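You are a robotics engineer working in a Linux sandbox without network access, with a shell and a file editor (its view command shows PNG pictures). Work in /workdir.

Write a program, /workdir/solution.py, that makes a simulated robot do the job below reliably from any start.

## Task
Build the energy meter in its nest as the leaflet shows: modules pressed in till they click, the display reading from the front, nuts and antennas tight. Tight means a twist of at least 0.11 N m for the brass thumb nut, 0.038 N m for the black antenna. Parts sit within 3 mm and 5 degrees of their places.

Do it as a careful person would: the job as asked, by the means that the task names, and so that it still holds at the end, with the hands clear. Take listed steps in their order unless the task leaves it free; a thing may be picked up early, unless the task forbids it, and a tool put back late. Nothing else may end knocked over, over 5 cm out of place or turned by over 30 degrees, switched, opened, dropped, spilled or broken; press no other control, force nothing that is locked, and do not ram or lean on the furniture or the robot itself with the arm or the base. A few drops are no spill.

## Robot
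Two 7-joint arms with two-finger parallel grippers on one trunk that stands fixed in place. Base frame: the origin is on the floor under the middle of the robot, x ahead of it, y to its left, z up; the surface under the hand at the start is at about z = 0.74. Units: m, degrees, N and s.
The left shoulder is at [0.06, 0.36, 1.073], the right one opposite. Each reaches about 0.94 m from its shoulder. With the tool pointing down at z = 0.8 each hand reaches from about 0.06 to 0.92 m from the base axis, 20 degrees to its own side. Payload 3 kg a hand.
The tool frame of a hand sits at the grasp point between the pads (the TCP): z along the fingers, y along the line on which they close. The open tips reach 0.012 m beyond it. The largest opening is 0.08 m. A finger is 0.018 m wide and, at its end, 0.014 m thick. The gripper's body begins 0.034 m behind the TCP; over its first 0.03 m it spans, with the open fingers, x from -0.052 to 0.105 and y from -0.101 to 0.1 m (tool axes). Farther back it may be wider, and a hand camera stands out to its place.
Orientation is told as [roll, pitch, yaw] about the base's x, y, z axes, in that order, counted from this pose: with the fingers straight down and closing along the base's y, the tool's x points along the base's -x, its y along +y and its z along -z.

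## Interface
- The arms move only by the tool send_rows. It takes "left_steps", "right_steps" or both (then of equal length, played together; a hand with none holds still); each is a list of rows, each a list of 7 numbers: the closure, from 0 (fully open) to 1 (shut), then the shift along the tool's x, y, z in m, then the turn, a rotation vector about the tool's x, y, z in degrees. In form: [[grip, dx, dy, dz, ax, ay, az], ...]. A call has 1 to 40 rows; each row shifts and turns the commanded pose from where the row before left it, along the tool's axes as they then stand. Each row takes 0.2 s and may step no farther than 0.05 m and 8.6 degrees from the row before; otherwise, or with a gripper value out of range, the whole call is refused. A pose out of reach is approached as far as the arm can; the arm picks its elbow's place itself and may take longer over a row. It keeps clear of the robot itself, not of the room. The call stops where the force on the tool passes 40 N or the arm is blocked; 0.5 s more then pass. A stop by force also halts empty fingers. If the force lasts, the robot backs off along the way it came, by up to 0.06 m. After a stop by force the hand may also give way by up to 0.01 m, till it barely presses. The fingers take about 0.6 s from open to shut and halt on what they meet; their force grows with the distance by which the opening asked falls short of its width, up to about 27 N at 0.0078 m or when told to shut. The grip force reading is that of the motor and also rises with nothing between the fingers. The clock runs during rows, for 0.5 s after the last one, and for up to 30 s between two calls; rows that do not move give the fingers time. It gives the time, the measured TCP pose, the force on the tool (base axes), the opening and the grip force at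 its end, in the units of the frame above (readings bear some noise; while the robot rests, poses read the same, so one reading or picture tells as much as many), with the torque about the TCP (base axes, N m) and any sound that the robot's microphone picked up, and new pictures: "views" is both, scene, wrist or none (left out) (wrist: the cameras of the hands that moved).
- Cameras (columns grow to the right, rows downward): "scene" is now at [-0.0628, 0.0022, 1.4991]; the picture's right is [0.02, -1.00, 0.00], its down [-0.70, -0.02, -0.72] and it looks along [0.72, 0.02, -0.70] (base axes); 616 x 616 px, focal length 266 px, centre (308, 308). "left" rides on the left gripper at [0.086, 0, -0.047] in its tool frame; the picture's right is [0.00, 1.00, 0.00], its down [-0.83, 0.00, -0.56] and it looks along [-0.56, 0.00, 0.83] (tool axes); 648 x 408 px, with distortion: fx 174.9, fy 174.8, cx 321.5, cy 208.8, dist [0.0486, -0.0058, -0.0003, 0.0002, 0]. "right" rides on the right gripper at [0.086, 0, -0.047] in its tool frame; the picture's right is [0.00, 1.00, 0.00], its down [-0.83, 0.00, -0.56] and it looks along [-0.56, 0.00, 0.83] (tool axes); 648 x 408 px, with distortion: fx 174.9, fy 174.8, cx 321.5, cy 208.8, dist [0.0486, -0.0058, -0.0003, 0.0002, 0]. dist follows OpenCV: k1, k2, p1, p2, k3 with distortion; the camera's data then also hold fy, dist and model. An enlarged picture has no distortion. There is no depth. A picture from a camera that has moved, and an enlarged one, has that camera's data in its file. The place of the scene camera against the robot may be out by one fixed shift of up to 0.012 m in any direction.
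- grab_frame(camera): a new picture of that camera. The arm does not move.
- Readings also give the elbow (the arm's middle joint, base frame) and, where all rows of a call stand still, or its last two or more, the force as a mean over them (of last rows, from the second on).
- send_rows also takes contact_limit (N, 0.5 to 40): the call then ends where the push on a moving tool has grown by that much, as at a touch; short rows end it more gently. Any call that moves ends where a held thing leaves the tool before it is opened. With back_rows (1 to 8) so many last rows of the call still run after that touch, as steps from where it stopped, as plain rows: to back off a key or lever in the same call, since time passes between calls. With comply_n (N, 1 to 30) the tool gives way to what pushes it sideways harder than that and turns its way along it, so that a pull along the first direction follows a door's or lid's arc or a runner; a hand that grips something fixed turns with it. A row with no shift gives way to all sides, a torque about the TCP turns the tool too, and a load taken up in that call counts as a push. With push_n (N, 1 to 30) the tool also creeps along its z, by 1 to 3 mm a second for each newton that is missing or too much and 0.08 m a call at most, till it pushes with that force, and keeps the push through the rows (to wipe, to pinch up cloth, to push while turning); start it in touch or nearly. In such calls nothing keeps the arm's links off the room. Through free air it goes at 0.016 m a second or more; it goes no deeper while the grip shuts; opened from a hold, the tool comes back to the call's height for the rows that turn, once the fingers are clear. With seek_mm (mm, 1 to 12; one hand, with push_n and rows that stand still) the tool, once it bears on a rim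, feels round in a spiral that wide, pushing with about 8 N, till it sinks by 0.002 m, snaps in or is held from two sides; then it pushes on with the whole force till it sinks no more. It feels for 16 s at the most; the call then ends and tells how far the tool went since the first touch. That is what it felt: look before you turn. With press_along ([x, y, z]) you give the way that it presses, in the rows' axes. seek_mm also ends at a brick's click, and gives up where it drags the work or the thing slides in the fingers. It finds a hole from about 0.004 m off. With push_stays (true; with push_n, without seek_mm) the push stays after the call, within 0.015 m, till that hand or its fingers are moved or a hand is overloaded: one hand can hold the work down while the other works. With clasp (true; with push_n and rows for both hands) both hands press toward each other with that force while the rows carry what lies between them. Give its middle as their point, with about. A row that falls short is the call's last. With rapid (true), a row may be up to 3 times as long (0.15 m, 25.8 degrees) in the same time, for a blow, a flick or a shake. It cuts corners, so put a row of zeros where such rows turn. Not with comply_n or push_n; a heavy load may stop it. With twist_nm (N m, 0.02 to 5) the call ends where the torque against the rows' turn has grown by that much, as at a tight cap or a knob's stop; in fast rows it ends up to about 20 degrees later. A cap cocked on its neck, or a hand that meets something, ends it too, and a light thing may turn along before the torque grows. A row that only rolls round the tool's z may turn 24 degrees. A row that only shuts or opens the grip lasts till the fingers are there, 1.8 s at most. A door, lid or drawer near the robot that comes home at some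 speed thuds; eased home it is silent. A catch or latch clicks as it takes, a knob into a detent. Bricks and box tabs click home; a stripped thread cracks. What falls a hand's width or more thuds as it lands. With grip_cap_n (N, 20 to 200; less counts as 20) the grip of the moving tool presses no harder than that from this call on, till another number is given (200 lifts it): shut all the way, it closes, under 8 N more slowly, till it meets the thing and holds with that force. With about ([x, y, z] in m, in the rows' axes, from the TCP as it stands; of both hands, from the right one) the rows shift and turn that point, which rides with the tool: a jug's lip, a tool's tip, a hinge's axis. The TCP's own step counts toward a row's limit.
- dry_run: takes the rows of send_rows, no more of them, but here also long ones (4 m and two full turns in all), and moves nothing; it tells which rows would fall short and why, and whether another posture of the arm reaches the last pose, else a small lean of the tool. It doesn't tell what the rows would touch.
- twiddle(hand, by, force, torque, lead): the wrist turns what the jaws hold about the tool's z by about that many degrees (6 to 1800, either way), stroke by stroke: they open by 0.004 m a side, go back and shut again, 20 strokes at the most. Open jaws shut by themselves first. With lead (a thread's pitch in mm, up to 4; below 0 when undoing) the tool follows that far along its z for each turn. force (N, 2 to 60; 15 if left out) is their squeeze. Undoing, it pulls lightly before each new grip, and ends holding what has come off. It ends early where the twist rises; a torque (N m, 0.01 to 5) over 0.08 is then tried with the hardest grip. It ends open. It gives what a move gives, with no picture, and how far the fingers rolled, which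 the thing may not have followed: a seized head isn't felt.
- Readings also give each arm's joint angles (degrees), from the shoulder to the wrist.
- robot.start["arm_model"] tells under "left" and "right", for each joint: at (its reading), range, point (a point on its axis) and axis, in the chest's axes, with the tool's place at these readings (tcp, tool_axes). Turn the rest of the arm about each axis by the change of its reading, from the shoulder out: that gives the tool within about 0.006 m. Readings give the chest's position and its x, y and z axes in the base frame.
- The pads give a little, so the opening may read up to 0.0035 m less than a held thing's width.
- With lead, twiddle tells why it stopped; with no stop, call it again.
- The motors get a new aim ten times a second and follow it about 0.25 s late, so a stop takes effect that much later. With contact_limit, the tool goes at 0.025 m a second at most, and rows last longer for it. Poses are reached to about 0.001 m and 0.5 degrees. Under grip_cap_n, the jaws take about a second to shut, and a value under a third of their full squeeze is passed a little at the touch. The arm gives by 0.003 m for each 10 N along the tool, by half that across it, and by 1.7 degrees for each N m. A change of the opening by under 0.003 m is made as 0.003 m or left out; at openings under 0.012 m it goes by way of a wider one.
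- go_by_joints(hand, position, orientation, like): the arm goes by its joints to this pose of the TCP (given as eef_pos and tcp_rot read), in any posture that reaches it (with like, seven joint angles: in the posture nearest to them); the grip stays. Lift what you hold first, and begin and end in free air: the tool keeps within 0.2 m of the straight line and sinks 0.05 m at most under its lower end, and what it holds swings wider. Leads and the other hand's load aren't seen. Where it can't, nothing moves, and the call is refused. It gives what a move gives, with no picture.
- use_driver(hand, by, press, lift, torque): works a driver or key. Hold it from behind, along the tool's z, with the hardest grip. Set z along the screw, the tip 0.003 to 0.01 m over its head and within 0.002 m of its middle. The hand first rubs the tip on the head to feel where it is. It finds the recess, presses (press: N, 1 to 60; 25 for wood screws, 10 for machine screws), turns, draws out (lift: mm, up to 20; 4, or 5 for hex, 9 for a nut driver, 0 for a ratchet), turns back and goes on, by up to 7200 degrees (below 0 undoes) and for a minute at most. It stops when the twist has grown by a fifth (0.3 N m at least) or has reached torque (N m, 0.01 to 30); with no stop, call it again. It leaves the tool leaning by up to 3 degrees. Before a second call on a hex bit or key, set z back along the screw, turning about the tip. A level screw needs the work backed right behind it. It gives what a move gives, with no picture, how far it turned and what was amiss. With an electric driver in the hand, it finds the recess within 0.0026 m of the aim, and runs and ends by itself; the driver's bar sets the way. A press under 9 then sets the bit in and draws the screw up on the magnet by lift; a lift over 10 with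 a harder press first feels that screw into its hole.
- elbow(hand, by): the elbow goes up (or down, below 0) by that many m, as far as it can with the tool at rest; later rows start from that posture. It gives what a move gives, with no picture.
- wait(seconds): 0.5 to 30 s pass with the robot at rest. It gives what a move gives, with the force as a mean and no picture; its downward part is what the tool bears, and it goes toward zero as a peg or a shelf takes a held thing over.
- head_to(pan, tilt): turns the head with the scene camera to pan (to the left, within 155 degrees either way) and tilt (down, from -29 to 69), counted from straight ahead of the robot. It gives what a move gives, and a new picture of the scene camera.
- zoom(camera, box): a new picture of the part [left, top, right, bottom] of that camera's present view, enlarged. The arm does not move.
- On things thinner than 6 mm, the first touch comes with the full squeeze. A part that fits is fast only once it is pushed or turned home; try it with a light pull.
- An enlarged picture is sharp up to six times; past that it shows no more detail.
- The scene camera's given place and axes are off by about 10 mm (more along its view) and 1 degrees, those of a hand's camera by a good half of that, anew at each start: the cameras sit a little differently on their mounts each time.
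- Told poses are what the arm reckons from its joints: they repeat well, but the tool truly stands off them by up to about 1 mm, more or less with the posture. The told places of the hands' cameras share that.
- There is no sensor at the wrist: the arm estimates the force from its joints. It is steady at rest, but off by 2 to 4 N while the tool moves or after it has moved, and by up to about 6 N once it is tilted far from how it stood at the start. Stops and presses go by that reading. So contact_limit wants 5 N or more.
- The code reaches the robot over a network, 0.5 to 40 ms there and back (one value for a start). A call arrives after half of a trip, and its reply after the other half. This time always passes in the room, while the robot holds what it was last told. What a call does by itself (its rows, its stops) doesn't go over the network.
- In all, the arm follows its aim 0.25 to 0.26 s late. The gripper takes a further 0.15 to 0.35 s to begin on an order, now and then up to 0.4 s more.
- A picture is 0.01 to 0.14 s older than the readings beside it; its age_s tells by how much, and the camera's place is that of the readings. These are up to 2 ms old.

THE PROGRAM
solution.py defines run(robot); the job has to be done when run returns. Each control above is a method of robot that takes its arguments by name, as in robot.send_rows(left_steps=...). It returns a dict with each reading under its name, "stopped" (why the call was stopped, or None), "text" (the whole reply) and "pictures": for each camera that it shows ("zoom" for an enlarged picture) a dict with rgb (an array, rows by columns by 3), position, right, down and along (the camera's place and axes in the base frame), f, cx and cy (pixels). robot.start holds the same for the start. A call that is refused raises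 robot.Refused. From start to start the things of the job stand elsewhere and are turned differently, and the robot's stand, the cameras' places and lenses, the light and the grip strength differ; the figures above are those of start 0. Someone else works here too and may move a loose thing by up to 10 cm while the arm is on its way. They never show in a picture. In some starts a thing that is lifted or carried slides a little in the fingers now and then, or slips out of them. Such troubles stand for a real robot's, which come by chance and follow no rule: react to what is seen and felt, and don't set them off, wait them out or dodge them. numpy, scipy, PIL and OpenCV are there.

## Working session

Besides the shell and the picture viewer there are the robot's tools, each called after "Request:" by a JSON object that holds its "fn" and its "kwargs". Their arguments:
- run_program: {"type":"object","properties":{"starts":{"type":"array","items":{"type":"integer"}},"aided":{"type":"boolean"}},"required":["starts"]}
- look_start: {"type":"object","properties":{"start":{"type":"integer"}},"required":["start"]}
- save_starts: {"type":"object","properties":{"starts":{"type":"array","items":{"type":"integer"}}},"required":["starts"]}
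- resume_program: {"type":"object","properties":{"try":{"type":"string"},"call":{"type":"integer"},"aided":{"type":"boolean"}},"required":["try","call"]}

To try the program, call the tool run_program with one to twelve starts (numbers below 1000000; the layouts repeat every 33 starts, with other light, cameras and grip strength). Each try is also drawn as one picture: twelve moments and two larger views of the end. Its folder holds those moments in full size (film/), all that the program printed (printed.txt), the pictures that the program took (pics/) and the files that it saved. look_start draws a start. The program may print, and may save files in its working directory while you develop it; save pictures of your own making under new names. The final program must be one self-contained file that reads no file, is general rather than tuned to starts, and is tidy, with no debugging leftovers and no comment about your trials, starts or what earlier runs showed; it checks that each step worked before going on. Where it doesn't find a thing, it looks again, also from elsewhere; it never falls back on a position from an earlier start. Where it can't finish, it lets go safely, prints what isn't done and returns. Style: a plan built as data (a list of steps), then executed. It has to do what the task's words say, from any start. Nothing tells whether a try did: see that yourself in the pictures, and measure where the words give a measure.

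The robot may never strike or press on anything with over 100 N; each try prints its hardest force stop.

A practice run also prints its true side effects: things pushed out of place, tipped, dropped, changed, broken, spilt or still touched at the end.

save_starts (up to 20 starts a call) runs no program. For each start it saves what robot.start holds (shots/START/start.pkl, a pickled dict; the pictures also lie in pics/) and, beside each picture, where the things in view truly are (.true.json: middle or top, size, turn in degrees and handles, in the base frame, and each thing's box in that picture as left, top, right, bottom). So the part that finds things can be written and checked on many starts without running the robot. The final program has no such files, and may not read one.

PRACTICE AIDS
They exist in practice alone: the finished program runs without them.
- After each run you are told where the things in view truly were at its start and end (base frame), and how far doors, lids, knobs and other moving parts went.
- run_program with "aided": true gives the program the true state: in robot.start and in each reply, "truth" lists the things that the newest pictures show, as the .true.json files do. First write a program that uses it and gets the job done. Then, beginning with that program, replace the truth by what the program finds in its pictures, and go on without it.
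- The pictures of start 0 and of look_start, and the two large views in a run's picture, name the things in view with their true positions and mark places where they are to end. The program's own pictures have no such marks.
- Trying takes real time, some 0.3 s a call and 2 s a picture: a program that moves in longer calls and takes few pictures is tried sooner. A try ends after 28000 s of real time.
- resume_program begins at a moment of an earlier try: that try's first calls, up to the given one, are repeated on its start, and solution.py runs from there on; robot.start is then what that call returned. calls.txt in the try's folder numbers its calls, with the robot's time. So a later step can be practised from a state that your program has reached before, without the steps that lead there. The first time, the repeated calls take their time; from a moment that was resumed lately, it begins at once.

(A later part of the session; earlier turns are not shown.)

```bash
cd /workdir/dev; cat src/30_*.py src/40_*.py src/45_*.py
```

```text
# ---------------------------------------------------------------- the robot

FULL_GAP = 80.0
TIP, PAD_TOP, PAD_HALF = 12.0, -5.4, 8.7
CAMERA_AXES = np.array([[0, -0.8267, -0.5626], [1, 0, 0], [0, -0.5626, 0.8267]])
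CAMERA_AT = np.array([86.0, 0.0, -47.0])

# The hand without its fingers: body, rear box, camera, camera bracket, wrist.
HAND = np.array([box(21, 102, (-56, -33.5)), box(31, 104, (-105, -56)), box((-53, -28), 20, (-110, -45.5)),
                 shift(89, 0, -68) @ turn("y", -32) @ box(12.7, 14, 12.7), box((20, 95), 15, (-105, -72)),
                 box(52, 52, (-260, -100))])

# The finger on the tool's +y side, with y counted from its pad: its solid, and the edges that the hand's camera sees.
FINGER = np.array([box(PAD_HALF, (0, 14.4), (PAD_TOP, TIP)), shift(0, 16, -13) @ turn("x", 30) @ box(10.3, 3.8, 8.5),
                   box(10.5, (16, 26), (-35, -20))])
FINGER_EDGES = np.array([
    [(-8.59, 8.2, -5.52), (-8.54, 0.3, -5.33)], [(-8.5, 8.1, -5.7), (8.5, 8.09, -5.67)],
    [(8.67, 9.5, -5.2), (8.69, 9.55, 9.0)], [(7.19, 9.9, 11.29), (7.08, 1.0, 11.16)],
    [(8.7, 14.49, -5.3), (8.44, 14.48, 8.4)], [(8.72, 15.69, -5.4), (10.08, 24.04, -20.05)],
    [(-9.12, 8.04, -5.64), (-10.33, 16.45, -20.21)],
])


def fingers(gap):
    return np.concatenate([turn("z", a) @ shift(0, gap / 2, 0) @ FINGER for a in (0, 180)])


def finger_edges(gap):
    return np.vstack([line(*(ends + [0, gap / 2, 0]) * [1, side, 1], 14) for ends in FINGER_EDGES for side in (1, -1)])


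def camera_pose(picture):
    """The camera's pose as the robot tells it."""
    pose = shift(*np.asarray(picture["position"]) * 1000)
    u, _, vt = np.linalg.svd(np.array([picture[k] for k in ("right", "down", "along")], float).T)
    pose[:3, :3] = u @ vt
    return pose


class Camera:
    """A camera that takes enlarged pictures, with its mounting error and its colour cast taken out."""

    def __init__(self, robot, name):
        self.robot, self.name = robot, name
        self.lens = robot.start["pictures"][name]
        self.size = np.array(self.lens["rgb"].shape[1::-1])
        self.error = np.eye(4)
        self.gain = np.full(3, 1 / 255, np.float32)

    def frame(self, told, points):
        """The corners of the part of the whole picture that shows the points, from that told pose."""
        q = apply(inv(told @ self.error), points)
        flat = q[:, :2] / np.maximum(q[:, 2:], 5.0)
        k1, k2 = self.lens.get("dist", (0, 0))[:2]
        r2 = np.minimum((flat ** 2).sum(1, keepdims=True), 5.0)
        pixels = flat * (1 + k1 * r2 + k2 * r2 ** 2) * self.lens["f"] + [self.lens["cx"], self.lens["cy"]]
        return pixels.min(0), pixels.max(0)

    def zoom(self, low, high):
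        """The told pose of the camera, and a picture of that part of its view."""
        least = self.size / 13
        half, middle = np.maximum((high - low) / 2, least), np.clip((low + high) / 2, least, self.size - least)
        part = np.r_[np.maximum(middle - half, 0), np.minimum(middle + half, self.size)]
        picture = self.robot.zoom(camera=self.name, box=np.round(part, 1).tolist())["pictures"]["zoom"]
        told = camera_pose(picture)
        centre = np.array([picture["cx"], picture["cy"]]) - 0.5
        return told, View(picture["rgb"].astype(np.float32) * self.gain, told @ self.error, picture["f"], centre)

    def balance(self, view, points, true_colour):
        """Set the colours right by points that mostly show a known colour."""
        self.gain = self.gain * np.float32(true_colour / np.median(sample(view.rgb, view.pixels(points[view.shows(points)])), axis=0))


class Arm:
    """One arm: its motions, its gripper and its camera."""

    def __init__(self, robot, name):
        self.robot, self.name = robot, name
        self.side = 1 if name == "left" else -1
        chest = np.array(robot.start["chest position"]) * 1000
        self.shoulder = chest + np.array(robot.start["arm_model"][name]["point"][0]) * 1000
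        self.park = tool_pose((400, self.side * 455, 1000))
        self.camera = Camera(robot, name)
        self.offsets, self.shunned = [], []
        self.opening, self.clicked = FULL_GAP, False
        self.read(robot.start)
        self.aim = self.pose.copy()

    def read(self, reply):
        self.reply = reply
        self.pose = shift(*np.array(reply[self.name + "_eef_pos"]) * 1000)
        self.pose[:3, :3] = Rotation.from_euler("xyz", reply[self.name + "_tcp_rot"], degrees=True).as_matrix() @ DOWN[:3, :3]
        self.gap = reply[self.name + "_finger_gap"] * 1000
        self.force = np.array(reply[self.name + "_contact_force"])
        self.clicked |= "snap" in str(reply.get("heard"))
        return reply

    @property
    def parked(self):
        return apart(self.aim, self.park)[0] < 20

    def posture(self, poses):
        """For each pose of the tool, with the elbow up: the span from shoulder to wrist, and the wrist's twist, bend and roll."""
        def dot(a, b):
            return (a * b).sum(-1, keepdims=True)

        z = poses[:, :3, 2]
        flange = poses[:, :3, 3] - 207 * z - self.shoulder
        forearm = unit(unit(flange * [1, 1, 0]) - 0.45 * UP)
        for _ in range(5):
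            out = unit(forearm - z * dot(forearm, z))
            wrist = flange - 88 * out
            span = np.clip(np.sqrt(dot(wrist, wrist)), 100, 719)
            dip = np.arccos((span ** 2 + 392.8 ** 2 - 326.6 ** 2) / (2 * span * 392.8)) + np.radians(12.1)
            across = unit(np.cross(UP, wrist))
            forearm = unit(wrist) * np.cos(dip) + np.cross(across, unit(wrist)) * np.sin(dip)
        twist, bend = np.degrees(np.arccos(np.clip([dot(np.cross(out, z), across), dot(forearm, z)], -1, 1)))
        roll = self.side * np.degrees(np.arctan2(dot(out, poses[:, :3, 1]), -dot(out, poses[:, :3, 0])))
        return np.hstack([span, twist, bend, wrap(roll - 45)]).T

    def strain(self, poses):
        """How near each pose of the tool is to the limits of the arm, or to poses that it shuns: 0 at ease, 1 at about the limit."""
        span, twist, bend, roll = self.posture(poses)
        crowding = np.linalg.norm(poses[:, :2, 3] - self.park[:2, 3] * [1, -1], axis=1)
        limits = [(400 - crowding) / 150, (span - 670) / 38, (360 - span) / 90, (32 - bend) / 20, (twist - 70) / 45,
                  (np.abs(roll) - 135) / 22, 0 * span]
        for pose in self.shunned:
            off = (poses - pose) ** 2
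            limits.append(1.6 * np.exp(-off[:, :2, 3].sum(1) / 900 - off[:, :3, :3].sum((1, 2)) / 0.6))
        return np.max(limits, axis=0)

    def unwound(self, pose):
        """The tool's place, lean and yaw, the yaw counted so that turning between two of them keeps within the wrist's range."""
        out, lean = pose[:3, 3] - self.shoulder, unit(np.cross(pose[:3, 2], UP)) * angle(pose[:3, 2], -UP)
        near = np.degrees(np.arctan2(out[1], out[0])) - self.side * (45 + self.posture(pose[None])[3, 0])
        return np.r_[pose[:3, 3], lean[:2], near + wrap(heading(spin(-lean) @ pose @ DOWN) - near)]

    def between(self, a, b, step):
        """Poses from a to b that speed up and slow down, step apart at the most."""
        first = self.unwound(a)
        change = self.unwound(b) - first
        change[5] = wrap(change[5]) if abs(wrap(change[5])) < 12 else change[5]
        rows = max(np.linalg.norm(change[:3]) / step, (np.hypot(*change[3:5]) + abs(change[5])) / 8)
        if rows <= 1:
            return [b]
        index = np.arange(int(np.ceil(rows)) + 2)
        speed = np.minimum((np.minimum(index, index[::-1]) + 0.5) / 2, 1.0)
        return [shift(*x[:3]) @ spin((*x[3:5], 0)) @ turn("z", x[5]) @ DOWN for x in first + np.outer(np.cumsum(speed) / speed.sum(), change)]

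    def path(self, goals, step):
        return [pose for a, b in zip((self.aim, *goals), goals) for pose in self.between(a, b, step)]

    def rows(self, poses):
        closure = float(np.clip(1 - self.opening / FULL_GAP, 0, 1))
        steps = [inv(a) @ b for a, b in zip((self.aim, *poses), poses)]
        return {self.name + "_steps": [[closure, *np.round(step[:3, 3] / 1000, 6).tolist(), *np.round(rotvec(step), 4).tolist()]
                                       for step in steps]}

    def manages(self, goals):
        """Whether a dry run gets the tool through the goals."""
        poses = self.path(goals, 45)
        return "fall short" not in self.robot.dry_run(**self.rows(poses[::-(len(poses) // 41 + 1)][::-1]))["text"]

    def play(self, poses, **options):
        """Send the poses as rows; the reply tells why they stopped, if they did."""
        for first in range(0, len(poses), 40):
            self.read(self.robot.send_rows(**self.rows(poses[first:first + 40]), **options))
            self.aim = poses[first:first + 40][-1]
            if self.reply["stopped"]:
                break
        distance, turned = apart(self.aim, self.pose)
        if self.reply["stopped"] or "push_n" in options or distance > 4 or turned > 2:
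            self.aim = self.pose.copy()
        return self.reply

    def go(self, *goals, step=45.0):
        """Move through free air by way of the goals."""
        for way in (goals, goals[-1:]):
            if self.play(self.path(way, step))["stopped"]:
                raise Trouble(f"the {self.name} arm was stopped: {self.reply['stopped']}")
            distance, turned = apart(self.pose, goals[-1])
            if distance < 4 and turned < 2:
                return
            if distance > 20:
                break
        self.shunned.append(goals[-1])
        raise Trouble(f"the {self.name} arm fell short")

    def rise(self, height):
        """Go straight up as far as the arm can, up to that much."""
        self.play(self.path([raised(self.aim, height)], 20))

    def unwind(self):
        """Rise well above the table, and go by the joints into a plain posture."""
        self.rise(max(1050 - self.aim[2, 3], 0))
        self.read(self.robot.go_by_joints(hand=self.name, position=[0.52, 0.2 * self.side, 1.05], orientation=[0, 0, 0],
                                          like=[19, -10, 0, 133, 0, 55, 19]))
        self.aim = self.pose.copy()

    def straighten(self):
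        """Bring the elbow back up; over many moves it wanders aside, toward the wall or into the head's view."""
        def joint(number):
            return self.reply[self.name + "_joint angles"][number - 1]

        if abs(joint(3)) > 20:
            self.read(self.robot.elbow(hand=self.name, by=0.3))
        if self.parked and (abs(joint(3)) > 45 or joint(6) < 0):
            self.unwind()
            self.go(self.park)

    def feel(self, goal, limit, step=4.0):
        """Move slowly till the goal is reached or the push grows by limit newtons; whether something was touched."""
        return bool(self.play(self.between(self.aim, goal, step), contact_limit=limit)["stopped"])

    def push(self, force, **options):
        """Push along the tool with that many newtons, then draw back till the push is gone."""
        self.play([self.aim] * (3 if options else 15), push_n=force, **options)
        for _ in range(3):
            if self.force[2] > 5:
                back = 0.5 * self.force[2]
                self.play([raised(self.aim, share * back) for share in (0.3, 0.7, 1, 1)])
                self.settle()
        self.aim = self.pose.copy()

    def twist(self, degrees, torque, lead):
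        """Turn what is between the fingers, stroke by stroke; how far they rolled, and whether the torque was reached."""
        reply = self.read(self.robot.twiddle(hand=self.name, by=degrees, force=15, torque=torque, lead=lead))
        self.aim, self.opening = self.pose.copy(), self.gap
        return reply.get("fingers rolled", 0), "torque" in str(reply["stopped"])

    def settle(self):
        """Rest a moment, and bring the reckoning of the commanded pose closer to the measured one."""
        self.read(self.robot.wait(seconds=0.5))
        miss = np.r_[self.pose[:3, 3] - self.aim[:3, 3], rotvec(self.pose @ inv(self.aim))]
        self.aim = nudged(self.aim, 0.4 * miss)

    def grip(self, opening, rows=1, **options):
        self.opening = opening
        return self.play([self.aim] * rows, **options)

    def mount(self):
        """The pose of the camera in the tool's frame, as the robot tells it."""
        pose = shift(*(np.mean(self.offsets, axis=0) if self.offsets else CAMERA_AT))
        pose[:3, :3] = CAMERA_AXES
        return pose

    def look(self, points):
        """An enlarged picture of the points, from where the arm rests."""
        told, view = self.camera.zoom(*self.camera.frame(self.pose @ self.mount(), points))
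        self.offsets.append(apply(inv(self.pose), told[:3, 3]))
        view.tool = told @ inv(self.mount())
        view.screen = view.tool @ fingers(self.gap)
        return view

    def calibrate(self):
        """Find how the camera sits on its mount, from the edges of the fingers at two openings."""
        views, edges = [], []
        for opening in (FULL_GAP, 24.0):
            self.grip(opening, rows=5)
            self.settle()
            view = self.look(corners(self.pose @ box(20, opening / 2 + 26, (-25, 19))))
            views.append(View(view.rgb, np.eye(4), view.f, view.centre))
            edges.append(finger_edges((opening + self.gap) / 2))
        edges = {id(view): placed(inv(self.mount()), some) for view, some in zip(views, edges)}
        shifts = [shift(*by) for by in spots(*3 * [np.arange(-15, 15.1, 1.5)])]
        support = sum(edge_support(view, edges[id(view)][::3], shifts) for view in views)
        fit = fit_pose(views, lambda view, _: edges[id(view)], np.eye(4), [10, 10, 10, 1, 1, 1], (2, 1.5, 1, 0.6, 0.4, 0.3),
                       start=shifts[support.argmax()])
        if fit.share < 0.55:
            raise Trouble(f"the {self.name} camera does not see the fingers")
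        self.camera.error = inv(fit.pose)


# ---------------------------------------------------------------- the parts
# A board's frame lies in the middle of its top face with x toward the terminal or the antenna sockets.
# A small part's frame lies in its middle with z up; on the meter, its x runs along the boards.

@dataclass(eq=False)
class Kind:
    """What a part looks like, how it may lie, and where the fingers may take it.

    colours pairs a colour with points at which it shows. rests are the turns in which the part lies on a level
    surface, alike those that leave it as it is, guises those that only the mark on its top tells apart. A grip from
    above is a frame on its top, the width there along that frame's y, and how far the finger tips reach below it.
    Let go at one of its tilts, the part rocks back onto its face.
    """
    name: str
    solid: np.ndarray
    edges: object
    colours: list
    rests: list
    alike: list
    grips: list
    round: bool = False
    flat: bool = False
    mark: np.ndarray = None
    guises: list = field(default_factory=lambda: LEVEL)
    tilts: tuple = (0,)

    @cached_property
    def hull(self):
        return corners(self.solid)

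    @cached_property
    def radius(self):
        return np.linalg.norm(self.hull, axis=1).max()


def colour(hue=(0, 360), saturation=(0, 1), value=(0, 9)):
    """The test for a colour in a picture that is balanced so that the bare table is a grey of about 0.6."""
    return lambda hsv: np.all((hsv >= [hue[0], saturation[0], value[0]]) & (hsv <= [hue[1], saturation[1], value[1]]), axis=-1)


GREEN = colour((95, 150), (0.45, 1), (0.08, 9))
PURPLE = colour((245, 300), (0.4, 1), (0.08, 9))
ORANGE = colour((15, 45), (0.5, 1), (0.25, 9))
BLUE = colour((198, 232), (0.64, 1), (0.12, 9))
BRASS = colour((32, 75), (0.35, 1), (0.1, 9))
BROWN = colour((10, 48), (0.2, 1), (0.06, 0.55))
BLACK = colour(value=(0, 0.2))
WHITE = colour(saturation=(0, 0.25), value=(0.18, 9))

LEVEL = [np.eye(4)]
HALF_TURNS = [turn("z", a) for a in (0, 180)]
FOUR_WAYS = [*HALF_TURNS, turn("x", 180), turn("y", 180)]
MARK_GRAIN = 0.125
SPINS = [turn("z", a) for a in range(0, 360, 15)]
STUDS = [(-80, 21), (-80, -21), (50, 21), (50, -21)]
POSTS = [(78, 18), (78, -18)]


def board_edges(sockets, eye):
    out = [oblong((0, 0, 0), 90, 28, 16, 0.06)]
    out += [arc((*stud, 0), radius, 14) for stud in STUDS for radius in (5.3, 3.0)]
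    for x, half_x, half_y in sockets:
        out += [walls((x, 0), (half_x + 2.2, half_y + 2.2), 0, 3.6, eye, count=5),
                walls((x, 0), (half_x + 0.5, half_y + 0.5), 0, 3.6, eye, inside=True, count=5)]
    return np.vstack(out)


def power_edges(eye):
    return np.vstack([board_edges([(-54, 11, 17), (-22, 7, 10), (2, 7, 10), (26, 7, 10)], eye),
                      block((73, 0, 7.5), (9, 20, 7.5), eye)])


def logic_edges(eye):
    return np.vstack([board_edges([(-48, 20, 13), (22, 15, 11)], eye), rim((-10, 0, 10.7), 6.3, eye, near=False),
                      *(flanks(post, 3.1, 4, 9, eye, 4) for post in POSTS)])


def cover_edges(eye):
    return np.vstack([oblong((0, 0, 0), 73, 28, 16, 0.06), oblong((-33, 0, 0), 18, 11), oblong((21.25, 10.65, 0), 30, 6.05),
                      *(arc((x, y, 0), 3.1, 14) for x, y, _ in spots((-65, 65), (-21, 21), 0))])


def antenna_edges(eye):
    return np.vstack([flanks((0, 0), 5.9, -29, -15, eye, 5), flanks((0, 0), 5.3, -11, 33, eye, 12),
                      rim((0, 0, -38), 5.7, eye, near=True), rim((0, 0, -30.2), 5.9, eye, near=True),
                      rim((0, 0, 36), 4.6, eye, near=False, half=1.0)])


def nest_edges(eye):
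    out = [oblong((0, 0, 0), 96, 33, 16)]
    for stud in STUDS:
        out += [flanks(stud, 2.5, 10, 43, eye), flanks(stud, 2.5, 48, 55, eye, 3), rim((*stud, 4.4), 5.3, eye, near=True, count=6), arc((*stud, 57), 1.4, 6)]
    return np.vstack(out)


def nut_edges(eye):
    return np.vstack([flanks((0, 0), 9.3, -4, 4.5, eye), arc((0, 0, 6.5), 8.6, 20), arc((0, 0, 6.5), 2.8, 14),
                      rim((0, 0, -4.5), 9, eye, near=True)])


def stencil(half, lines=(), frame=None):
    """The mark on a face of these half sizes: lines of text, each with its x and y range, or an embossed oblong."""
    ink = np.zeros(np.rint(2 * np.array(half[::-1]) / MARK_GRAIN).astype(int), np.float32)

    def pixel(x, y):
        return round((half[0] + x) / MARK_GRAIN), round((half[1] - y) / MARK_GRAIN)

    for text, x, y in lines:
        sheet = cv2.putText(np.zeros((90, 500), np.uint8), text, (9, 60), cv2.FONT_HERSHEY_SIMPLEX, 2, 1, 7)
        left, top, width, height = cv2.boundingRect(sheet)
        (a, b), (c, d) = pixel(x[0], y[1]), pixel(x[1], y[0])
        ink[b:d, a:c] = cv2.resize(sheet[top:top + height, left:left + width].astype(np.float32), (c - a, d - b))
    if frame:
        a = np.radians(np.arange(5, 360, 10))
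        ring = np.c_[np.cos(a), np.sin(a)]
        cv2.polylines(ink, [np.array([pixel(*p) for p in 1.6 * ring + np.sign(ring) * (np.array(frame) - 1.6)])], True, 1, 2)
    return cv2.GaussianBlur(ink, (0, 0), 2)


def module(name, half, colours, mark, face=None, outline=None, alike=LEVEL, guises=FOUR_WAYS):
    """A block that is pressed into a socket; face gives the half sizes of an oblong on its top."""
    def edges(eye):
        lines = [oblong((0, 0, half[2]), *face, 6, 0.2)] if face and eye[2] > half[2] + 0.15 * np.hypot(*eye[:2]) else []
        return np.vstack([outline(half, eye) if outline else block(np.zeros(3), half, eye), *lines])
    grips = [(shift(z=half[2]), 2 * half[1], bite) for bite in (8.5, 7, 5.5)]
    return Kind(name, np.array([box(*half)]), edges, colours, [*LEVEL, turn("y", 90), turn("x", 90)], alike, grips,
                mark=mark, guises=guises)


def turned(name, radius, half, bites, edges, colours, alike=SPINS, **more):
    return Kind(name, np.array([box(radius, radius, half)]), edges, colours, [*LEVEL, turn("y", 90)],
                alike, [(shift(z=half), 2 * radius, bite) for bite in bites], round=True, **more)


def board(name, solid, edges, colours, grips):
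    return Kind(name, np.array(solid), edges, colours, LEVEL, LEVEL, grips, flat=True)


BY_THE_EDGES = [(shift(x), 56, bite) for bite in (4.2, 2.8) for x in (-15, 5, -35, -52)]
BARE = spots((-70, -35, 0, 35, 60), (-24, 24), 0)
POWER = board("power board", [box(90, 28, (-1.6, 0)), box((-67.2, 35.2), 12.2, (0, 3.8)), box((-67.2, -40.8), 19.2, (0, 3.8)),
                              box((64, 82), 20, (0, 15))],
              power_edges, [(GREEN, BARE), (ORANGE, spots((67, 79), (-15, 0, 15), 15))],
              [*BY_THE_EDGES, *((shift(x, 0, 3.8), 24.4, 3) for x in (2, -22, 26)), (shift(73, 0, 15), 40, 10), (shift(-54, 0, 3.8), 38.4, 3),
               (shift(73, 0, 15) @ turn("z", 90), 18, 10)])
LOGIC = board("logic board", [box(90, 28, (-1.6, 0)), box((-70.2, 39.2), 15.2, (0, 3.8)), box((-16.3, -3.7), 6.3, (0, 10.7)),
                              box((73.5, 82.5), 22.5, (0, 9.5))],
              logic_edges, [(PURPLE, BARE), (BRASS, spots(78, (-18, 18), (3, 6))), (BLACK, spots((-12, -8), (-3, 3), 8))],
              [*BY_THE_EDGES, (shift(-10, 0, 10.7), 12.6, 6.5), (shift(22, 0, 3.8), 26.4, 3), (shift(-48, 0, 3.8), 30.4, 3),
               *((shift(-10, 0, 10.7) @ turn("z", a), 12.6, 6) for a in (90, 45, -45))])
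COVER = board("cover", [box(73, 28, (-18, 0))], cover_edges,
              [(WHITE, spots((-58, -12, 25, 58), (-22, 22), 0)), (colour((200, 240), (0.35, 1)), spots((-7, 49.5), (6, 10, 15), 0))],
              [(shift(x), 56, 7) for x in (0, 20, -20, 40, -40)])
SUPPLY = module("supply module", (11, 17, 8), [(BLACK, spots((-7, 0, 7), (-12, 12), (-4, 6)))],
                stencil((8.5, 5.5), [("Haldruk", (-7.4, 7.4), (0.1, 3.1)), ("5 V 3 W", (-7.4, 7.4), (-3.7, -0.8))]))
TRANSFORMER = module("transformer", (7, 10, 9.5), [(BLUE, spots((-5, 5), (-7, 0, 7), (-7, 0, 7)))], stencil((5.3, 8.3), frame=(4.5, 7.5)),
                     outline=bevelled, alike=HALF_TURNS, guises=[turn("x", a) for a in (0, 180, 90, 270)])
MARKED = {TRANSFORMER: module("transformer", (7, 10, 9.5), TRANSFORMER.colours, None, face=(4.5, 7.5), outline=bevelled)}
DISPLAY = module("display", (20, 13, 6.5), [(WHITE, spots((-18, 0, 18), (-11, 11), (-4, 6)))],
                 stencil((15.5, 8.6), [("00000.0", (-14.4, 14.4), (-0.2, 5.6)), ("kWh", (3.7, 14.4), (-7.9, -4))]), face=(17, 9.9))
RADIO = module("radio module", (15, 11, 6.2), [(lambda hsv: BROWN(hsv) | WHITE(hsv), spots((-11, 0, 11), (-7, 7), (-4, 4))),
                                                (BROWN, spots((-12, 12), (-8, 8), -4))],
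               stencil((9.5, 5), [("Ionbury", (-7.7, 7.7), (-0.1, 3.8)), ("RM-24", (-6.3, 6.3), (-3.9, -1))]), face=(12.5, 8.5))
SPACER = turned("spacer", 6, 12, (13, 10), lambda eye: tube(6, 2.9, 12, eye), [(WHITE, spots((-3, 3), (-3, 3), (-9, -4, 1)))],
                [*SPINS, *(pose @ turn("y", 180) for pose in SPINS)])
NUT = turned("thumb nut", 9, 6.5, (9.5, 7.5), nut_edges, [(BRASS, spots((-5, 5), (-5, 5), (-4, 0, 5)))], tilts=(0, 20, -20))
ANTENNA = turned("antenna", 5.9, 38, (18,), antenna_edges, [(BLACK, spots((-2, 2), (-2, 2), (-20, -5, 10, 25))), (BRASS, spots((-3, 3), (-3, 3), -37))])
NEST = board("nest", [box(104, 41, (-9, 0)), *(shift(*stud, 0) @ box(2.5, 2.5, (0, 57)) for stud in STUDS)], nest_edges,
             [(WHITE, spots((-60, -20, 20), (-15, 15), 0))], [])


# ---------------------------------------------------------------- the bench
# The bench's frame lies on the table under the middle of the nest, with x toward the leaflet and y to the left.

TABLE_HEIGHT = 740.0
MAT = box((-123, 135), 349, (0, 8))
MAT_COLOUR = np.array([0.27, 0.415, 0.58])
ON_MAT = spots(np.arange(-110, 121, 10), np.arange(-330, 331, 10), 8)
NEST_ON_BENCH = shift(0, 0, 17) @ turn("z", -90)
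FIXTURES = np.array([
    box(600, 900, (-50, 0)), MAT,
    *(shift(-34, -160 - 48 * k, 8) @ box(2, 2, (0, 9)) for k in range(4)),  # pegs for the spacers
    *(shift(-85, -155 - 52 * k, 8) @ box(2, 2, (0, 6)) for k in range(4)),  # pegs for the nuts
    *(shift(x, y, 8) @ box(20, 4, (0, 9)) for x, y, _ in spots((5, 90), (190, 270), 0)),  # rails for the boards
    box((-147, 350), (-700, -389), (0, 81)), box((-110, 330), (-700, -420), (0, 145)),  # bin, and what is heaped in it
    box((-150, 320), (390, 700), (0, 70)), box((-900, 600), (690, 800), (0, 1200)),  # tray and wall
])
LEAFLET_ON_BENCH = shift(176, 0, 0) @ turn("y", 27)
LEAFLET = np.array([box((0, 90), 209, (0, 305)), turn("y", -27) @ box((3, 195), 209, (0, 5))])
TABLE_EDGE = -395
OPEN_TABLE = np.array([box((TABLE_EDGE, 340), 389, 999), box((TABLE_EDGE, -148), 520, 999)])


def within(solid, point):
    return bool((np.abs(np.linalg.inv(solid) @ np.r_[point, 1])[..., :3].max(-1) <= 1).any())


def bench_edges(eye):
    nest = placed(NEST_ON_BENCH, nest_edges(apply(inv(NEST_ON_BENCH), eye)))
    return np.vstack([oblong((6, 0, 8), 129, 349, 40, 0.04), nest])


class Ground:
    """What a loose part may lie on: the table, the mat, and the level solids on them."""

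    def __init__(self, bench, *solids):
        boxes = np.concatenate([bench @ FIXTURES[:2], *solids])
        self.bench, self.into = bench, np.linalg.inv(boxes)[:, :2]
        self.tops = boxes[:, 2, 3] + np.abs(boxes[:, 2, 2])

    def heights(self, points):
        over = np.abs(self.into @ np.c_[points, np.ones(len(points))].T).max(1) <= 1
        return np.where(over, self.tops[:, None], self.tops[0]).max(0)

    def under(self, point):
        return np.r_[point[:2], self.heights(point[None])]

    def lifted(self, kind, pose):
        """The pose of a small part, raised as far as it seems to have sunk into the ground."""
        sunk = self.under(pose[:3, 3])[2] - apply(squared(kind, pose), kind.hull)[:, 2].min()
        return raised(pose, sunk) if 0 < sunk < 1.5 and not kind.flat else pose

    def levels(self, point, reach):
        """The heights of the ground within reach of a point."""
        return np.unique(self.heights(point + reach * spots((-1, 0, 1), (-1, 0, 1), 0)))

    def places(self, view, pixels):
        """Where small things lie that the picture shows at these pixels."""
        out = view.at_height(pixels, self.tops[0] + 8)
        for level in np.unique(self.tops):
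            points = view.at_height(pixels, level + 8)
            out = np.where(self.heights(points)[:, None] >= level, points, out)
        return out
```

```bash
cd /workdir/dev; cat src/50_*.py src/60_*.py
```

```text
# ---------------------------------------------------------------- finding things in pictures

def seen_edges(edges):
    """The edges of a shape as fit_pose asks for them."""
    return lambda view, pose: edges(apply(inv(pose), view.eye))


def resting(kind, attitude, floor):
    """The pose of a part that is turned so and touches the floor under its origin."""
    pose = attitude.copy()
    pose[:3, 3] = floor - UP * (kind.hull @ attitude[2, :3]).min()
    return pose


def squared(kind, pose):
    """The pose of a lying round part, spun about its axis so that its y is level; any other pose as it is."""
    if not kind.round or abs(pose[2, 2]) > 0.95:
        return pose
    return pose @ turn("z", np.degrees(np.arctan2(pose[2, 1], pose[2, 0])))


class Matcher:
    """Slides a part's outline and colours over a picture, up to reach mm from a place."""

    def __init__(self, kind, view, centre, reach):
        self.kind, self.grain = kind, max(0.6, kind.radius / 36)
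        self.step = np.degrees(2.5 * self.grain / kind.radius)
        self.patch = view.aimed_at(centre, reach + 1.3 * kind.radius + 6, self.grain)
        self.slack = int(reach / self.grain)
        self.hsv = cv2.cvtColor(self.patch.rgb, cv2.COLOR_RGB2HSV)
        self.tints = [test(self.hsv) for test, _ in kind.colours]

    @cached_property
    def windows(self):
        layers = np.concatenate([self.patch.edge_maps, self.tints], dtype=np.float32)
        return np.lib.stride_tricks.sliding_window_view(layers, 2 * (2 * self.slack + 1,), (1, 2))

    def gather(self, layer, pixels):
        column, row = np.clip(np.rint(pixels).astype(int) - self.slack, 0, self.windows.shape[1] - 1).T
        return self.windows[layer, row, column].mean(0)

    def match(self, pose, shown=None):
        """The best place for a part that is turned so and lies that high."""
        patch = self.patch
        edges = placed(pose, self.kind.edges(apply(inv(pose), patch.eye)))
        pixels, normals = edge_normals(patch, edges if shown is None else edges[shown(edges[:, :3])])
        score = self.gather(direction_bins(normals), pixels)
        tint = [self.gather(DIRECTIONS + i, patch.pixels(apply(pose, points))) for i, (_, points) in enumerate(self.kind.colours)]
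        score = score * (0.15 + 0.85 * tint[0]) * (0.5 + 0.5 * np.mean(tint, axis=0))
        row, column = np.unravel_index(score.argmax(), score.shape)
        found = pose.copy()
        found[:3, 3] = patch.at_height(patch.pixels(pose[:3, 3]) + [column - self.slack, row - self.slack], pose[2, 3])
        return Fit(found, float(score.max()))

    def level(self, floor):
        """The best match for each way in which the part can rest on a level floor."""
        kind, out = self.kind, []
        for rest in kind.rests:
            period = 1 if kind.round and rest[2, 2] > 0.9 else 360 if kind.round or kind.flat else 180
            poses = [resting(kind, turn("z", yaw) @ rest, floor) for yaw in np.arange(0, period, 1.5 * self.step)]
            for pose in poses:
                pose[:3, 3] = self.patch.at_height(self.patch.centre, pose[2, 3])
            out.append(best(map(self.match, poses)))
        return out

    def tilted(self, fit):
        """Improve a match by tipping and lifting the part."""
        steps = np.array(list(itertools.product((0,), (0,), *4 * [(-1, 0, 1)]))) * [0, 0, 0.06 * self.kind.radius, 1.5, 1.5, 1]
        for size in (1, 1, 0.5):
            fit = best(self.match(nudged(fit.pose, size * step * np.repeat([1, self.step], 3))) for step in steps)
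        return fit


def best(fits):
    return max(fits, key=lambda fit: fit.share)


def mosaic(views):
    """One picture made of several that a camera took from one place."""
    f = max(view.f for view in views)
    flat = np.vstack([(np.array([(0, 0), view.rgb.shape[1::-1]]) - view.centre) / view.f for view in views])
    width, height = (np.ptp(flat, axis=0) * f).astype(int)
    out = View(np.zeros((height, width, 3), np.float32), views[0].pose, f, -flat.min(0) * f)
    for view in views:
        scale = f / view.f
        warp = np.c_[scale * np.eye(2), out.centre - scale * view.centre]
        cv2.warpAffine(view.rgb, warp, (width, height), out.rgb, cv2.INTER_LINEAR, cv2.BORDER_TRANSPARENT)
    return out


def blobs(view, ground):
    """Places where the picture differs from what lies round about, the plainest first."""
    middle = view.at_height(np.array(view.rgb.shape[1::-1]) / 2, ground.tops[0])
    shrink = min(0.8 / view.scale(middle), 1.0)
    small = cv2.resize(np.clip(view.tones * 14, 0, 255).astype(np.uint8), None, fx=shrink, fy=shrink, interpolation=cv2.INTER_AREA)
    odd = cv2.GaussianBlur(np.linalg.norm(small.astype(np.float32) - cv2.medianBlur(small, 41), axis=2), (0, 0), 3)
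    rows, columns = np.nonzero((odd == ndimage.maximum_filter(odd, 9)) & (odd > 5))
    order = np.argsort(-odd[rows, columns])
    return ground.places(view, (np.c_[columns, rows][order] + 0.5) / shrink)


def detect(kind, view, ground, places, known):
    """The parts of a kind that the picture shows near the places, the likeliest first; known is a solid of other things."""
    found, tried = [], np.empty((0, 3))
    reach = 1.1 * kind.radius + 2 if kind is not ANTENNA else 25
    for place in places[~hidden(places, view.eye, known)]:
        if within(ground.bench @ OPEN_TABLE, place) and np.all(np.linalg.norm(tried - place, axis=1) > 0.5 * reach):
            tried = np.vstack([tried, place])
            matcher = Matcher(kind, view, place, reach)
            if all(tint.sum() * matcher.grain ** 2 > area for tint, area in zip(matcher.tints, (0.3 * kind.radius ** 2, 12))):
                fit = best(matcher.level(ground.under(place)))
                if fit.share > 0.2:
                    middle = fit.pose[:3, 3]
                    found.append(best(Matcher(kind, view, middle, 0.2 * kind.radius + 3).level(ground.under(middle))))
    out = []
    for fit in sorted(found, key=lambda fit: -fit.share):
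        if kind.flat and not out:
            fit = Matcher(kind, view, fit.pose[:3, 3], 20).tilted(fit)
        beyond = fit.pose[:3, 3] + 40 * unit(fit.pose[:3, 3] - view.eye)
        if not any(hidden(beyond[None], view.eye, other.pose @ kind.solid)[0] for other in out):
            out += [fit] * (not hidden(fit.pose[None, :3, 3], view.eye, known)[0])
    return out


def grounded(kind, pose, eye, ground):
    """The pose slid along the ray from the eye till the part touches the ground."""
    ray = pose[:3, 3] - eye
    points = apply(squared(kind, pose), 0.96 * kind.hull)
    return shift(*ray * (points[:, 2] - ground.heights(points)).min() / -ray[2]) @ pose


def locate(kind, view, ground, place, reach):
    """The pose of a loose part that lies within reach mm of a place in a close picture."""
    first = best(Matcher(kind, view, place, reach).level(ground.under(place)))
    matcher = Matcher(kind, view, first.pose[:3, 3], 0.2 * kind.radius + 3)

    if kind.flat:
        return locate_board(kind, view, matcher, ground.under(first.pose[:3, 3]))

    def fitted(pose, tilt):
        afloat = ground.under(pose[:3, 3])[2] > ground.tops[1] + 12
        for reaches in (matcher.grain * np.array([2.5, 1.5, 1]), (0.7, 0.5, 0.4)):
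            if tilt and not afloat:
                pose = grounded(kind, pose, view.eye, ground)
            fit = fit_pose([view], seen_edges(kind.edges), pose, [9, 9, 9 if afloat else 0.6, tilt + 0.05, tilt + 0.05, 9], reaches)
            pose = fit.pose
        return Fit(pose, fit.share * matcher.match(pose).share * (0.75 if tilt else 1))

    options = [Fit(first.pose, 0)]
    for level in ground.levels(first.pose[:3, 3], 10):
        for fit in matcher.level(np.r_[place[:2], level]):
            if fit.share > 0.4 * first.share and level in ground.levels(fit.pose[:3, 3], 5):
                starts = [(fit.pose, 0), (matcher.tilted(fit).pose, 8)]
                if kind is TRANSFORMER and abs(fit.pose[2, 0]) > 0.9:
                    starts += [(pose @ turn("x", 90), tilt) for pose, tilt in starts]
                options += [fitted(*start) for start in starts]
    return best(options)


def locate_board(kind, view, matcher, floor):
    """The pose of a board, which may lie on rails or lean on other things."""
    level = [matcher.level(floor + height * UP)[0] for height in (0, 6, 12, 18)]
    poses = [fit.pose for fit in level + [matcher.tilted(fit) for fit in level[::2]]]
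    poses = [fit_pose([view], seen_edges(kind.edges), pose, [9, 9, 9, 8, 8, 9], reaches).pose
             for pose in poses for reaches in ((7, 4, 2.5, 1.5, 1, 0.7), (3, 2, 1.5, 1, 0.7))]
    return refine(kind, view, max(poses, key=lambda pose: agreement(kind, view, pose)))


def likeliest(view, edges, pose, reach, step, yaws=0):
    """The pose shifted along its x and y by up to reach, and turned by the yaws; those that suit the picture best come first."""
    edges = edges(apply(inv(pose), view.eye))
    edges, shifts = edges[view.shows(apply(pose, edges[:, :3]))], np.arange(-reach, reach + 0.1, step)
    poses = [pose @ shift(x, y, 0) @ turn("z", yaw) for x, y, yaw in spots(shifts, shifts, yaws)]
    support = edge_support(view, edges, poses, max(0.8 * step * view.scale(pose[:3, 3]), 1.5))
    return [poses[i] for i in np.argsort(-support)]


def refine(kind, view, pose):
    """The pose of a part, improved by one more picture."""
    def fitted(start, spread):
        return fit_pose([view], seen_edges(kind.edges), pose, spread, (2, 1.5, 1, 0.7, 0.5)[not kind.flat:], start=start).pose

    if kind.flat:
        starts = [pose, *likeliest(view, kind.edges, pose, 9.6, 1.2, np.arange(-3, 4))[:4]]
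        return best(Fit(found, agreement(kind, view, found)) for found in (fitted(start, [5, 5, 2, 1.5, 1.5, 3]) for start in starts))
    tilt = 0.05 if np.abs(pose[2, :3]).max() > np.cos(np.radians(0.5)) else 2
    seen = Matcher(kind, view, pose[:3, 3], 4).match(pose)
    return Fit(fitted(seen.pose, [2, 2, 1, tilt, tilt, 3]), seen.share)


def agreement(kind, view, pose):
    """How much better than by chance the picture shows the edges of a board that lies so."""
    edges = placed(pose, kind.edges(apply(inv(pose), view.eye)))
    pixels, normals = edge_normals(view, edges[view.shows(edges[:, :3])])
    columns, rows = np.rint(pixels).astype(int).T
    return 1.6 * (view.edge_maps[direction_bins(normals), rows, columns].sum() / max(len(rows), 0.4 * len(edges)) - 0.5)


def held_pose(kind, view, pose):
    """The pose of a part in the fingers: about the one given, unless it has slid down or swung about their closing line."""
    def slid(x, z, pitch, yaw=0):
        return view.tool @ shift(x, 0, z + 7) @ turn("y", pitch) @ turn("z", yaw) @ shift(0, 0, -7) @ inv(view.tool)

    def fitted(x, z, pitch, yaw=0):
        fit = fit_pose([view], seen_edges(kind.edges), slid(0, z, pitch) @ pose, spread, (1.5, 1, 0.6, 0.4),
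                       view.tool, slid(x, z, pitch, yaw) @ pose)
        distance, turned = apart(fit.pose, pose)
        return Fit(fit.pose, fit.share - 0.04 * min(distance + turned / 2, 4))

    edges = placed(pose, kind.edges(apply(inv(pose), view.eye)))
    edges = edges[view.shows(edges[:, :3])]
    spread = [1, 0.5, 1, 1, 1, 1] if kind.flat else [0.6, 0.3, 1, 0.3, 0.7, 0.3]
    pitches = np.arange(-40, 41) * np.degrees(1 / kind.radius)
    slides = spots(np.arange(-4, 4.1) if kind.flat else 0, np.arange(-3, 8, 0.7), pitches[np.abs(pitches) < 21])
    support = edge_support(view, edges, [slid(*slide) for slide in slides], max(0.4 * view.scale(pose[:3, 3]), 1.5))
    slides = [(0, 0, 0), (-1.5, 0, 0), (1.5, 0, 0), *slides[np.argsort(-support)[:4]]]
    return best(fitted(*slide, yaw) for slide in slides for yaw in ((0, -1, 1) if kind.flat else (0,)))


def leaflet_offset(view, bench):
    """How far to the left the leaflet stands, from its white margins."""
    offsets = np.arange(-90, 91, 2.0)

    def brightness(y):
        points = apply(bench @ LEAFLET_ON_BENCH, spots(0, offsets + y, np.arange(10, 150, 10)))
        return np.median(sample(view.tones, view.pixels(points)).mean(1).reshape(len(offsets), -1), axis=1)

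    return offsets[np.argmax(sum(brightness(204 * side) - brightness(212 * side) for side in (-1, 1)))]


def mark_match(kind, view, pose):
    """How well the picture shows the mark on the top of a part that lies so, and how squarely it looks at that top."""
    top = pose @ shift(0, 0, kind.hull[:, 2].max())
    height, width = np.array(kind.mark.shape) + 20
    x, y = np.meshgrid(np.arange(width) - width / 2, height / 2 - np.arange(height))
    points = apply(top, np.stack([x, y, 0 * x], -1) * MARK_GRAIN)
    facing = unit(view.eye - top[:3, 3]) @ top[:3, 2] * view.shows(points[::8, ::8].reshape(-1, 3)).mean() ** 2
    face = cv2.GaussianBlur(sample(view.tones, view.pixels(points)).mean(2), (0, 0), 1)
    ink = cv2.GaussianBlur(np.abs(face - ndimage.median_filter(face, footprint=np.indices((33, 33)).sum(0) % 5 == 0)), (0, 0), 2)
    return cv2.matchTemplate(ink, kind.mark, cv2.TM_CCOEFF_NORMED).max(), facing


# ---------------------------------------------------------------- planning grasps and moves

ROOM = 3.2  # between an open finger and the part that it is about to take
UTMOST = 1.25  # the strain beyond which a pose is not even tried
FACES = [np.eye(4), turn("y", 90), turn("y", -90), turn("x", 90), turn("x", -90), turn("y", 180)]


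@dataclass
class Grasps:
    """Ways to hold a kind of part: the tool's poses in its frame, their widths and costs, and which suit fitting it."""
    poses: np.ndarray
    widths: np.ndarray
    costs: np.ndarray
    straight: np.ndarray


def turning_anchors(half, tool):
    """Where a leaning tool may take a block of these half sizes and stay off the floor, before and after a quarter turn."""
    ups = np.sign(-tool[:3, 2]) * [1, 0, 1]
    finger, hand = (-(corners(tool @ solid) * ups).min(0) for solid in (FINGER, HAND))
    return [ups * np.maximum(np.maximum(finger + 0.9 + room, hand + 2 + 2 * room) - half, 0) for room in (0.5, 0.95, 2)]


@cache
def grasps_for(kind):
    rows = [(top @ shift(0, 0, -bite) @ turn("y", lean) @ DOWN @ half_turn @ shift(0, 0, -TIP), width, 0.1 * rank + abs(lean) / 40, not lean)
            for rank, (top, width, bite) in enumerate(kind.grips) for half_turn in HALF_TURNS
            for lean in ((0, 12, -12, 24, -24) if kind.flat and bite > 6 else (0,))]
    for frame in [] if kind.flat else [np.eye(4), turn("x", 90)] + [turn("z", 90)] * (not kind.round):
        half = np.abs(apply(inv(frame), kind.hull)).max(0)
        line_contact = kind.round and frame[2, 2] > 0.5
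        face = spots(np.arange(-1, 1.1) if line_contact else np.arange(0.5 - half[0], half[0]), 0, np.arange(0.5 - half[2], half[2]))
        anchors = spots((-6, -3, 0, 3, 6), 0, np.arange(-3, 4) * max(3.0, half[2] / 3.5))
        for side, lean in itertools.product((0, 90, 180, 270) if half[1] < 25 else (), (0, 12, -12, 24, -24, 35, -35, 37, -37)):
            tool = turn("y", side + lean) @ DOWN @ shift(0, 0, -7)
            for anchor in [*anchors] * (abs(lean) < 36) + turning_anchors(half, tool) * (abs(lean) > 30):
                pose = shift(*anchor) @ tool
                x, _, z = apply(inv(pose), face).T
                hold = np.sum((np.abs(x) < PAD_HALF - 0.5) & (z > PAD_TOP) & (z < TIP - 1)) / (33 if line_contact else 140)
                if hold > 0.36 and z.min() > -28 and anchor @ pose[:3, 2] < 1:
                    cost = 0.1 + 0.8 * max(1 - hold, 0) + 0.02 * abs(x.mean()) + 0.3 * (kind.round and not line_contact)
                    rows += [(half_turn @ frame @ pose if frame[2, 2] > 0.5 else frame @ half_turn @ pose, 2 * half[1], cost, False)
                             for half_turn in HALF_TURNS]
    return Grasps(*map(np.array, zip(*rows)))


def hand_costs(arms, tools, gaps, obstacles):
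    """What it costs each arm to have its tool at each pose with the fingers that far open; infinite where it can't."""
    costs = np.full((len(arms), len(tools)), np.inf)
    usable = np.flatnonzero((tools[:, 2, 2] < -np.cos(np.radians(57))) & (np.abs(tools[:, 2, 1]) < 0.56))
    strain = np.array([arm.strain(tools[usable]) for arm in arms])
    usable, strain = usable[strain.min(0) < UTMOST], strain[:, strain.min(0) < UTMOST]
    room = np.zeros(len(usable))
    for gap in np.unique(gaps[usable]):
        some = gaps[usable] == gap
        room[some] = clearance(tools[usable[some], None] @ fingers(gap), obstacles) - 0.9
    clear = room > -0.8
    room[clear] = np.minimum(room[clear], (clearance(tools[usable[clear], None] @ HAND, obstacles) - 2) / 2)
    cost = 0.5 * strain ** 2 + 0.5 * np.exp(-np.abs(room) / 1.5) + 0.5 * (1 + tools[usable, 2, 2]) + tools[usable, 2, 1] ** 2
    cost += (2 + 8 * (strain - 1)) * (strain > 1) + (2 - 3 * room) * (room < 0)
    costs[:, usable] = np.where((strain < UTMOST) & (room > -0.8), cost, np.inf)
    return costs


@dataclass
class Move:
    """A part is taken by an arm whose tool stands at grasp in the part's frame, and brought to the goal.

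    In a rough move it is not known how exactly the part sits in the fingers.
    """
    arm: Arm
    grasp: np.ndarray
    width: float
    goal: np.ndarray
    last: bool
    cost: float
    rough: bool = False


def plan_move(arms, kind, pose, target, fitting, stages, obstacles):
    """The first move of the cheapest way to bring a part to its target; on the way it may be set down at stages.

    For fitting, the last move must hold the part straight from above.
    """
    grasps = grasps_for(kind)

    def costs(poses, only=slice(None)):
        tools = np.array(poses)[:, None] @ grasps.poses[only]
        gaps = np.broadcast_to(grasps.widths[only] + 2 * ROOM, tools.shape[:2]).ravel()
        out = np.full((len(poses), len(arms), len(grasps.poses)), np.inf)
        out[..., only] = hand_costs(arms, tools.reshape(-1, 4, 4), gaps, obstacles).reshape(len(arms), len(poses), -1).swapaxes(0, 1)
        return out

    def cheapest(start_costs, goals, goal_costs, last):
        total = start_costs.min(0) + grasps.costs + goal_costs.min(0) + 1
        a, g = np.unravel_index(total.argmin(), total.shape)
        variant = inv(pose) @ starts[start_costs[:, a, g].argmin()]
        goal = goals[goal_costs[:, a, g].argmin()] @ inv(variant)
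        return Move(arms[a], variant @ grasps.poses[g], grasps.widths[g], goal, last, total[a, g])

    starts, targets = [squared(kind, pose) @ alike for alike in kind.alike], [target @ alike for alike in kind.alike]
    start_costs, target_costs = costs(starts), costs(targets, grasps.straight if fitting else slice(None))
    start_costs += 0.15 * np.array([arm.parked for arm in arms])[:, None]
    moves = [cheapest(start_costs, targets, target_costs, True)]
    for floor in stages if start_costs.min() < np.inf else ():
        if min(move.cost for move in moves) < (2.8 if len(moves) == 1 else 3 + len(moves) / 2):
            break
        faces = LEVEL if kind.flat else [face for face in FACES if not kind.round or abs(face[2, 1]) < 0.5]
        stops = [[resting(kind, turn("z", yaw) @ turn("y", tilt) @ face, floor) for face in faces for yaw in range(0, 360, 30)]
                 for tilt in kind.tilts]
        stop_costs, onward = np.array([costs(poses) + abs(tilt) / 25 for poses, tilt in zip(stops, kind.tilts)]), target_costs.min(0)
        for _ in range(3):
            rest = (stop_costs[0] + grasps.costs + onward).min(axis=(1, 2))[:, None, None] + 1
            onward = np.minimum(onward, (stop_costs + rest).min((0, 1)))
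        moves.append(cheapest(start_costs, np.concatenate(stops), np.concatenate(stop_costs + rest), False))
    return min(moves, key=lambda move: move.cost)


def plan_rough_move(arms, kind, pose, stages, obstacles):
    """A move for a part whose faces no hand gets at: it is taken by its corners, as if it were round, and brought to a stage."""
    hull = kind.hull @ pose[:3, :3].T
    proxy = turned(kind.name, np.hypot(*hull.T[:2]).max(), hull[:, 2].max(), (8,), None, None)
    frame = shift(*pose[:3, 3])
    for floor in [] if kind.flat else stages:
        move = plan_move(arms, proxy, frame, resting(proxy, np.eye(4), floor), False, [], obstacles)
        if move.cost < np.inf:
            return replace(move, grasp=inv(pose) @ frame @ move.grasp, goal=move.goal @ inv(frame) @ pose, last=False, rough=True)
    return None


def routes(arm, goal, solid, obstacles, lowest):
    """Low ways up, across and down to the goal on which the hand with this solid keeps well clear; the easy ones come first."""
    start, hard = arm.aim, []
    inward = unit((arm.shoulder - (start + goal)[:3, 3] / 2) * [1, 1, 0])
    for pull in (0, 50, 110, 180, -70):
        for height in np.arange(max(min(start[2, 3], goal[2, 3]), lowest), 1150, 15):
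            way = [raised(pose, max(height - pose[2, 3], 0)) for pose in (start, goal)]
            if pull:
                poses = arm.between(*way, 20)
                way.insert(1, shift(*pull * inward) @ poses[(len(poses) - 1) // 2])
            poses = np.array([way[0], *(pose for a, b in itertools.pairwise(way) for pose in arm.between(a, b, 20))])
            if clearance(poses[:, None] @ solid, obstacles).min() > 14:
                strain = arm.strain(poses)
                way = [b for a, b in itertools.pairwise([start, *way, goal]) if max(apart(a, b)) > 0.1] or [goal]
                if strain.max() < max(0.85, strain[0] + 0.05, strain[-1] + 0.05):
                    yield way
                else:
                    hard.append((strain.max(), way))
                break
    yield from (way for _, way in sorted(hard, key=lambda entry: entry[0]))


def viewpoint(arms, point, distance, yaw, slant, obstacles):
    """An arm and a pose from which its camera sees the point, with about that yaw and that far from straight down."""
    options = spots(np.arange(-180, 180, 20), (0, -15, -30, 15), (5, 20, 35))
    tools = np.array([tool_pose((0, 0, 0), yaw + swing, pitch) for swing, pitch, _ in options])
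    rays = tools[:, :3, 2] * np.cos(np.radians(options[:, 2:])) - tools[:, :3, 0] * np.sin(np.radians(options[:, 2:]))
    tools[:, :3, 3] = point - distance * rays - tools[:, :3, :3] @ CAMERA_AT
    solid = np.concatenate([HAND, fingers(30), fingers(FULL_GAP)])
    blocked = [hidden(point[None], point - distance * ray, obstacles)[0] for ray in rays]
    cost = np.abs(options[:, 0]) / 60 + np.abs(options[:, 1]) / 60 + np.abs(np.degrees(np.arccos(-rays[:, 2])) - slant) / 20
    cost = np.where(clearance(tools[:, None] @ solid, obstacles) > 15, cost + 3 * np.array(blocked), np.inf)
    strain = np.array([arm.strain(tools) for arm in arms])
    cost = np.where(strain < 0.9, cost + strain + 2 * np.arange(len(arms))[:, None], np.inf)
    a, i = np.unravel_index(cost.argmin(), cost.shape)
    if cost[a, i] < np.inf:
        return arms[a], tools[i]
    if distance > 350:
        raise Trouble("no hand's camera gets a view of the place")
    return viewpoint(arms, point, 1.25 * distance, yaw, slant, obstacles)
```

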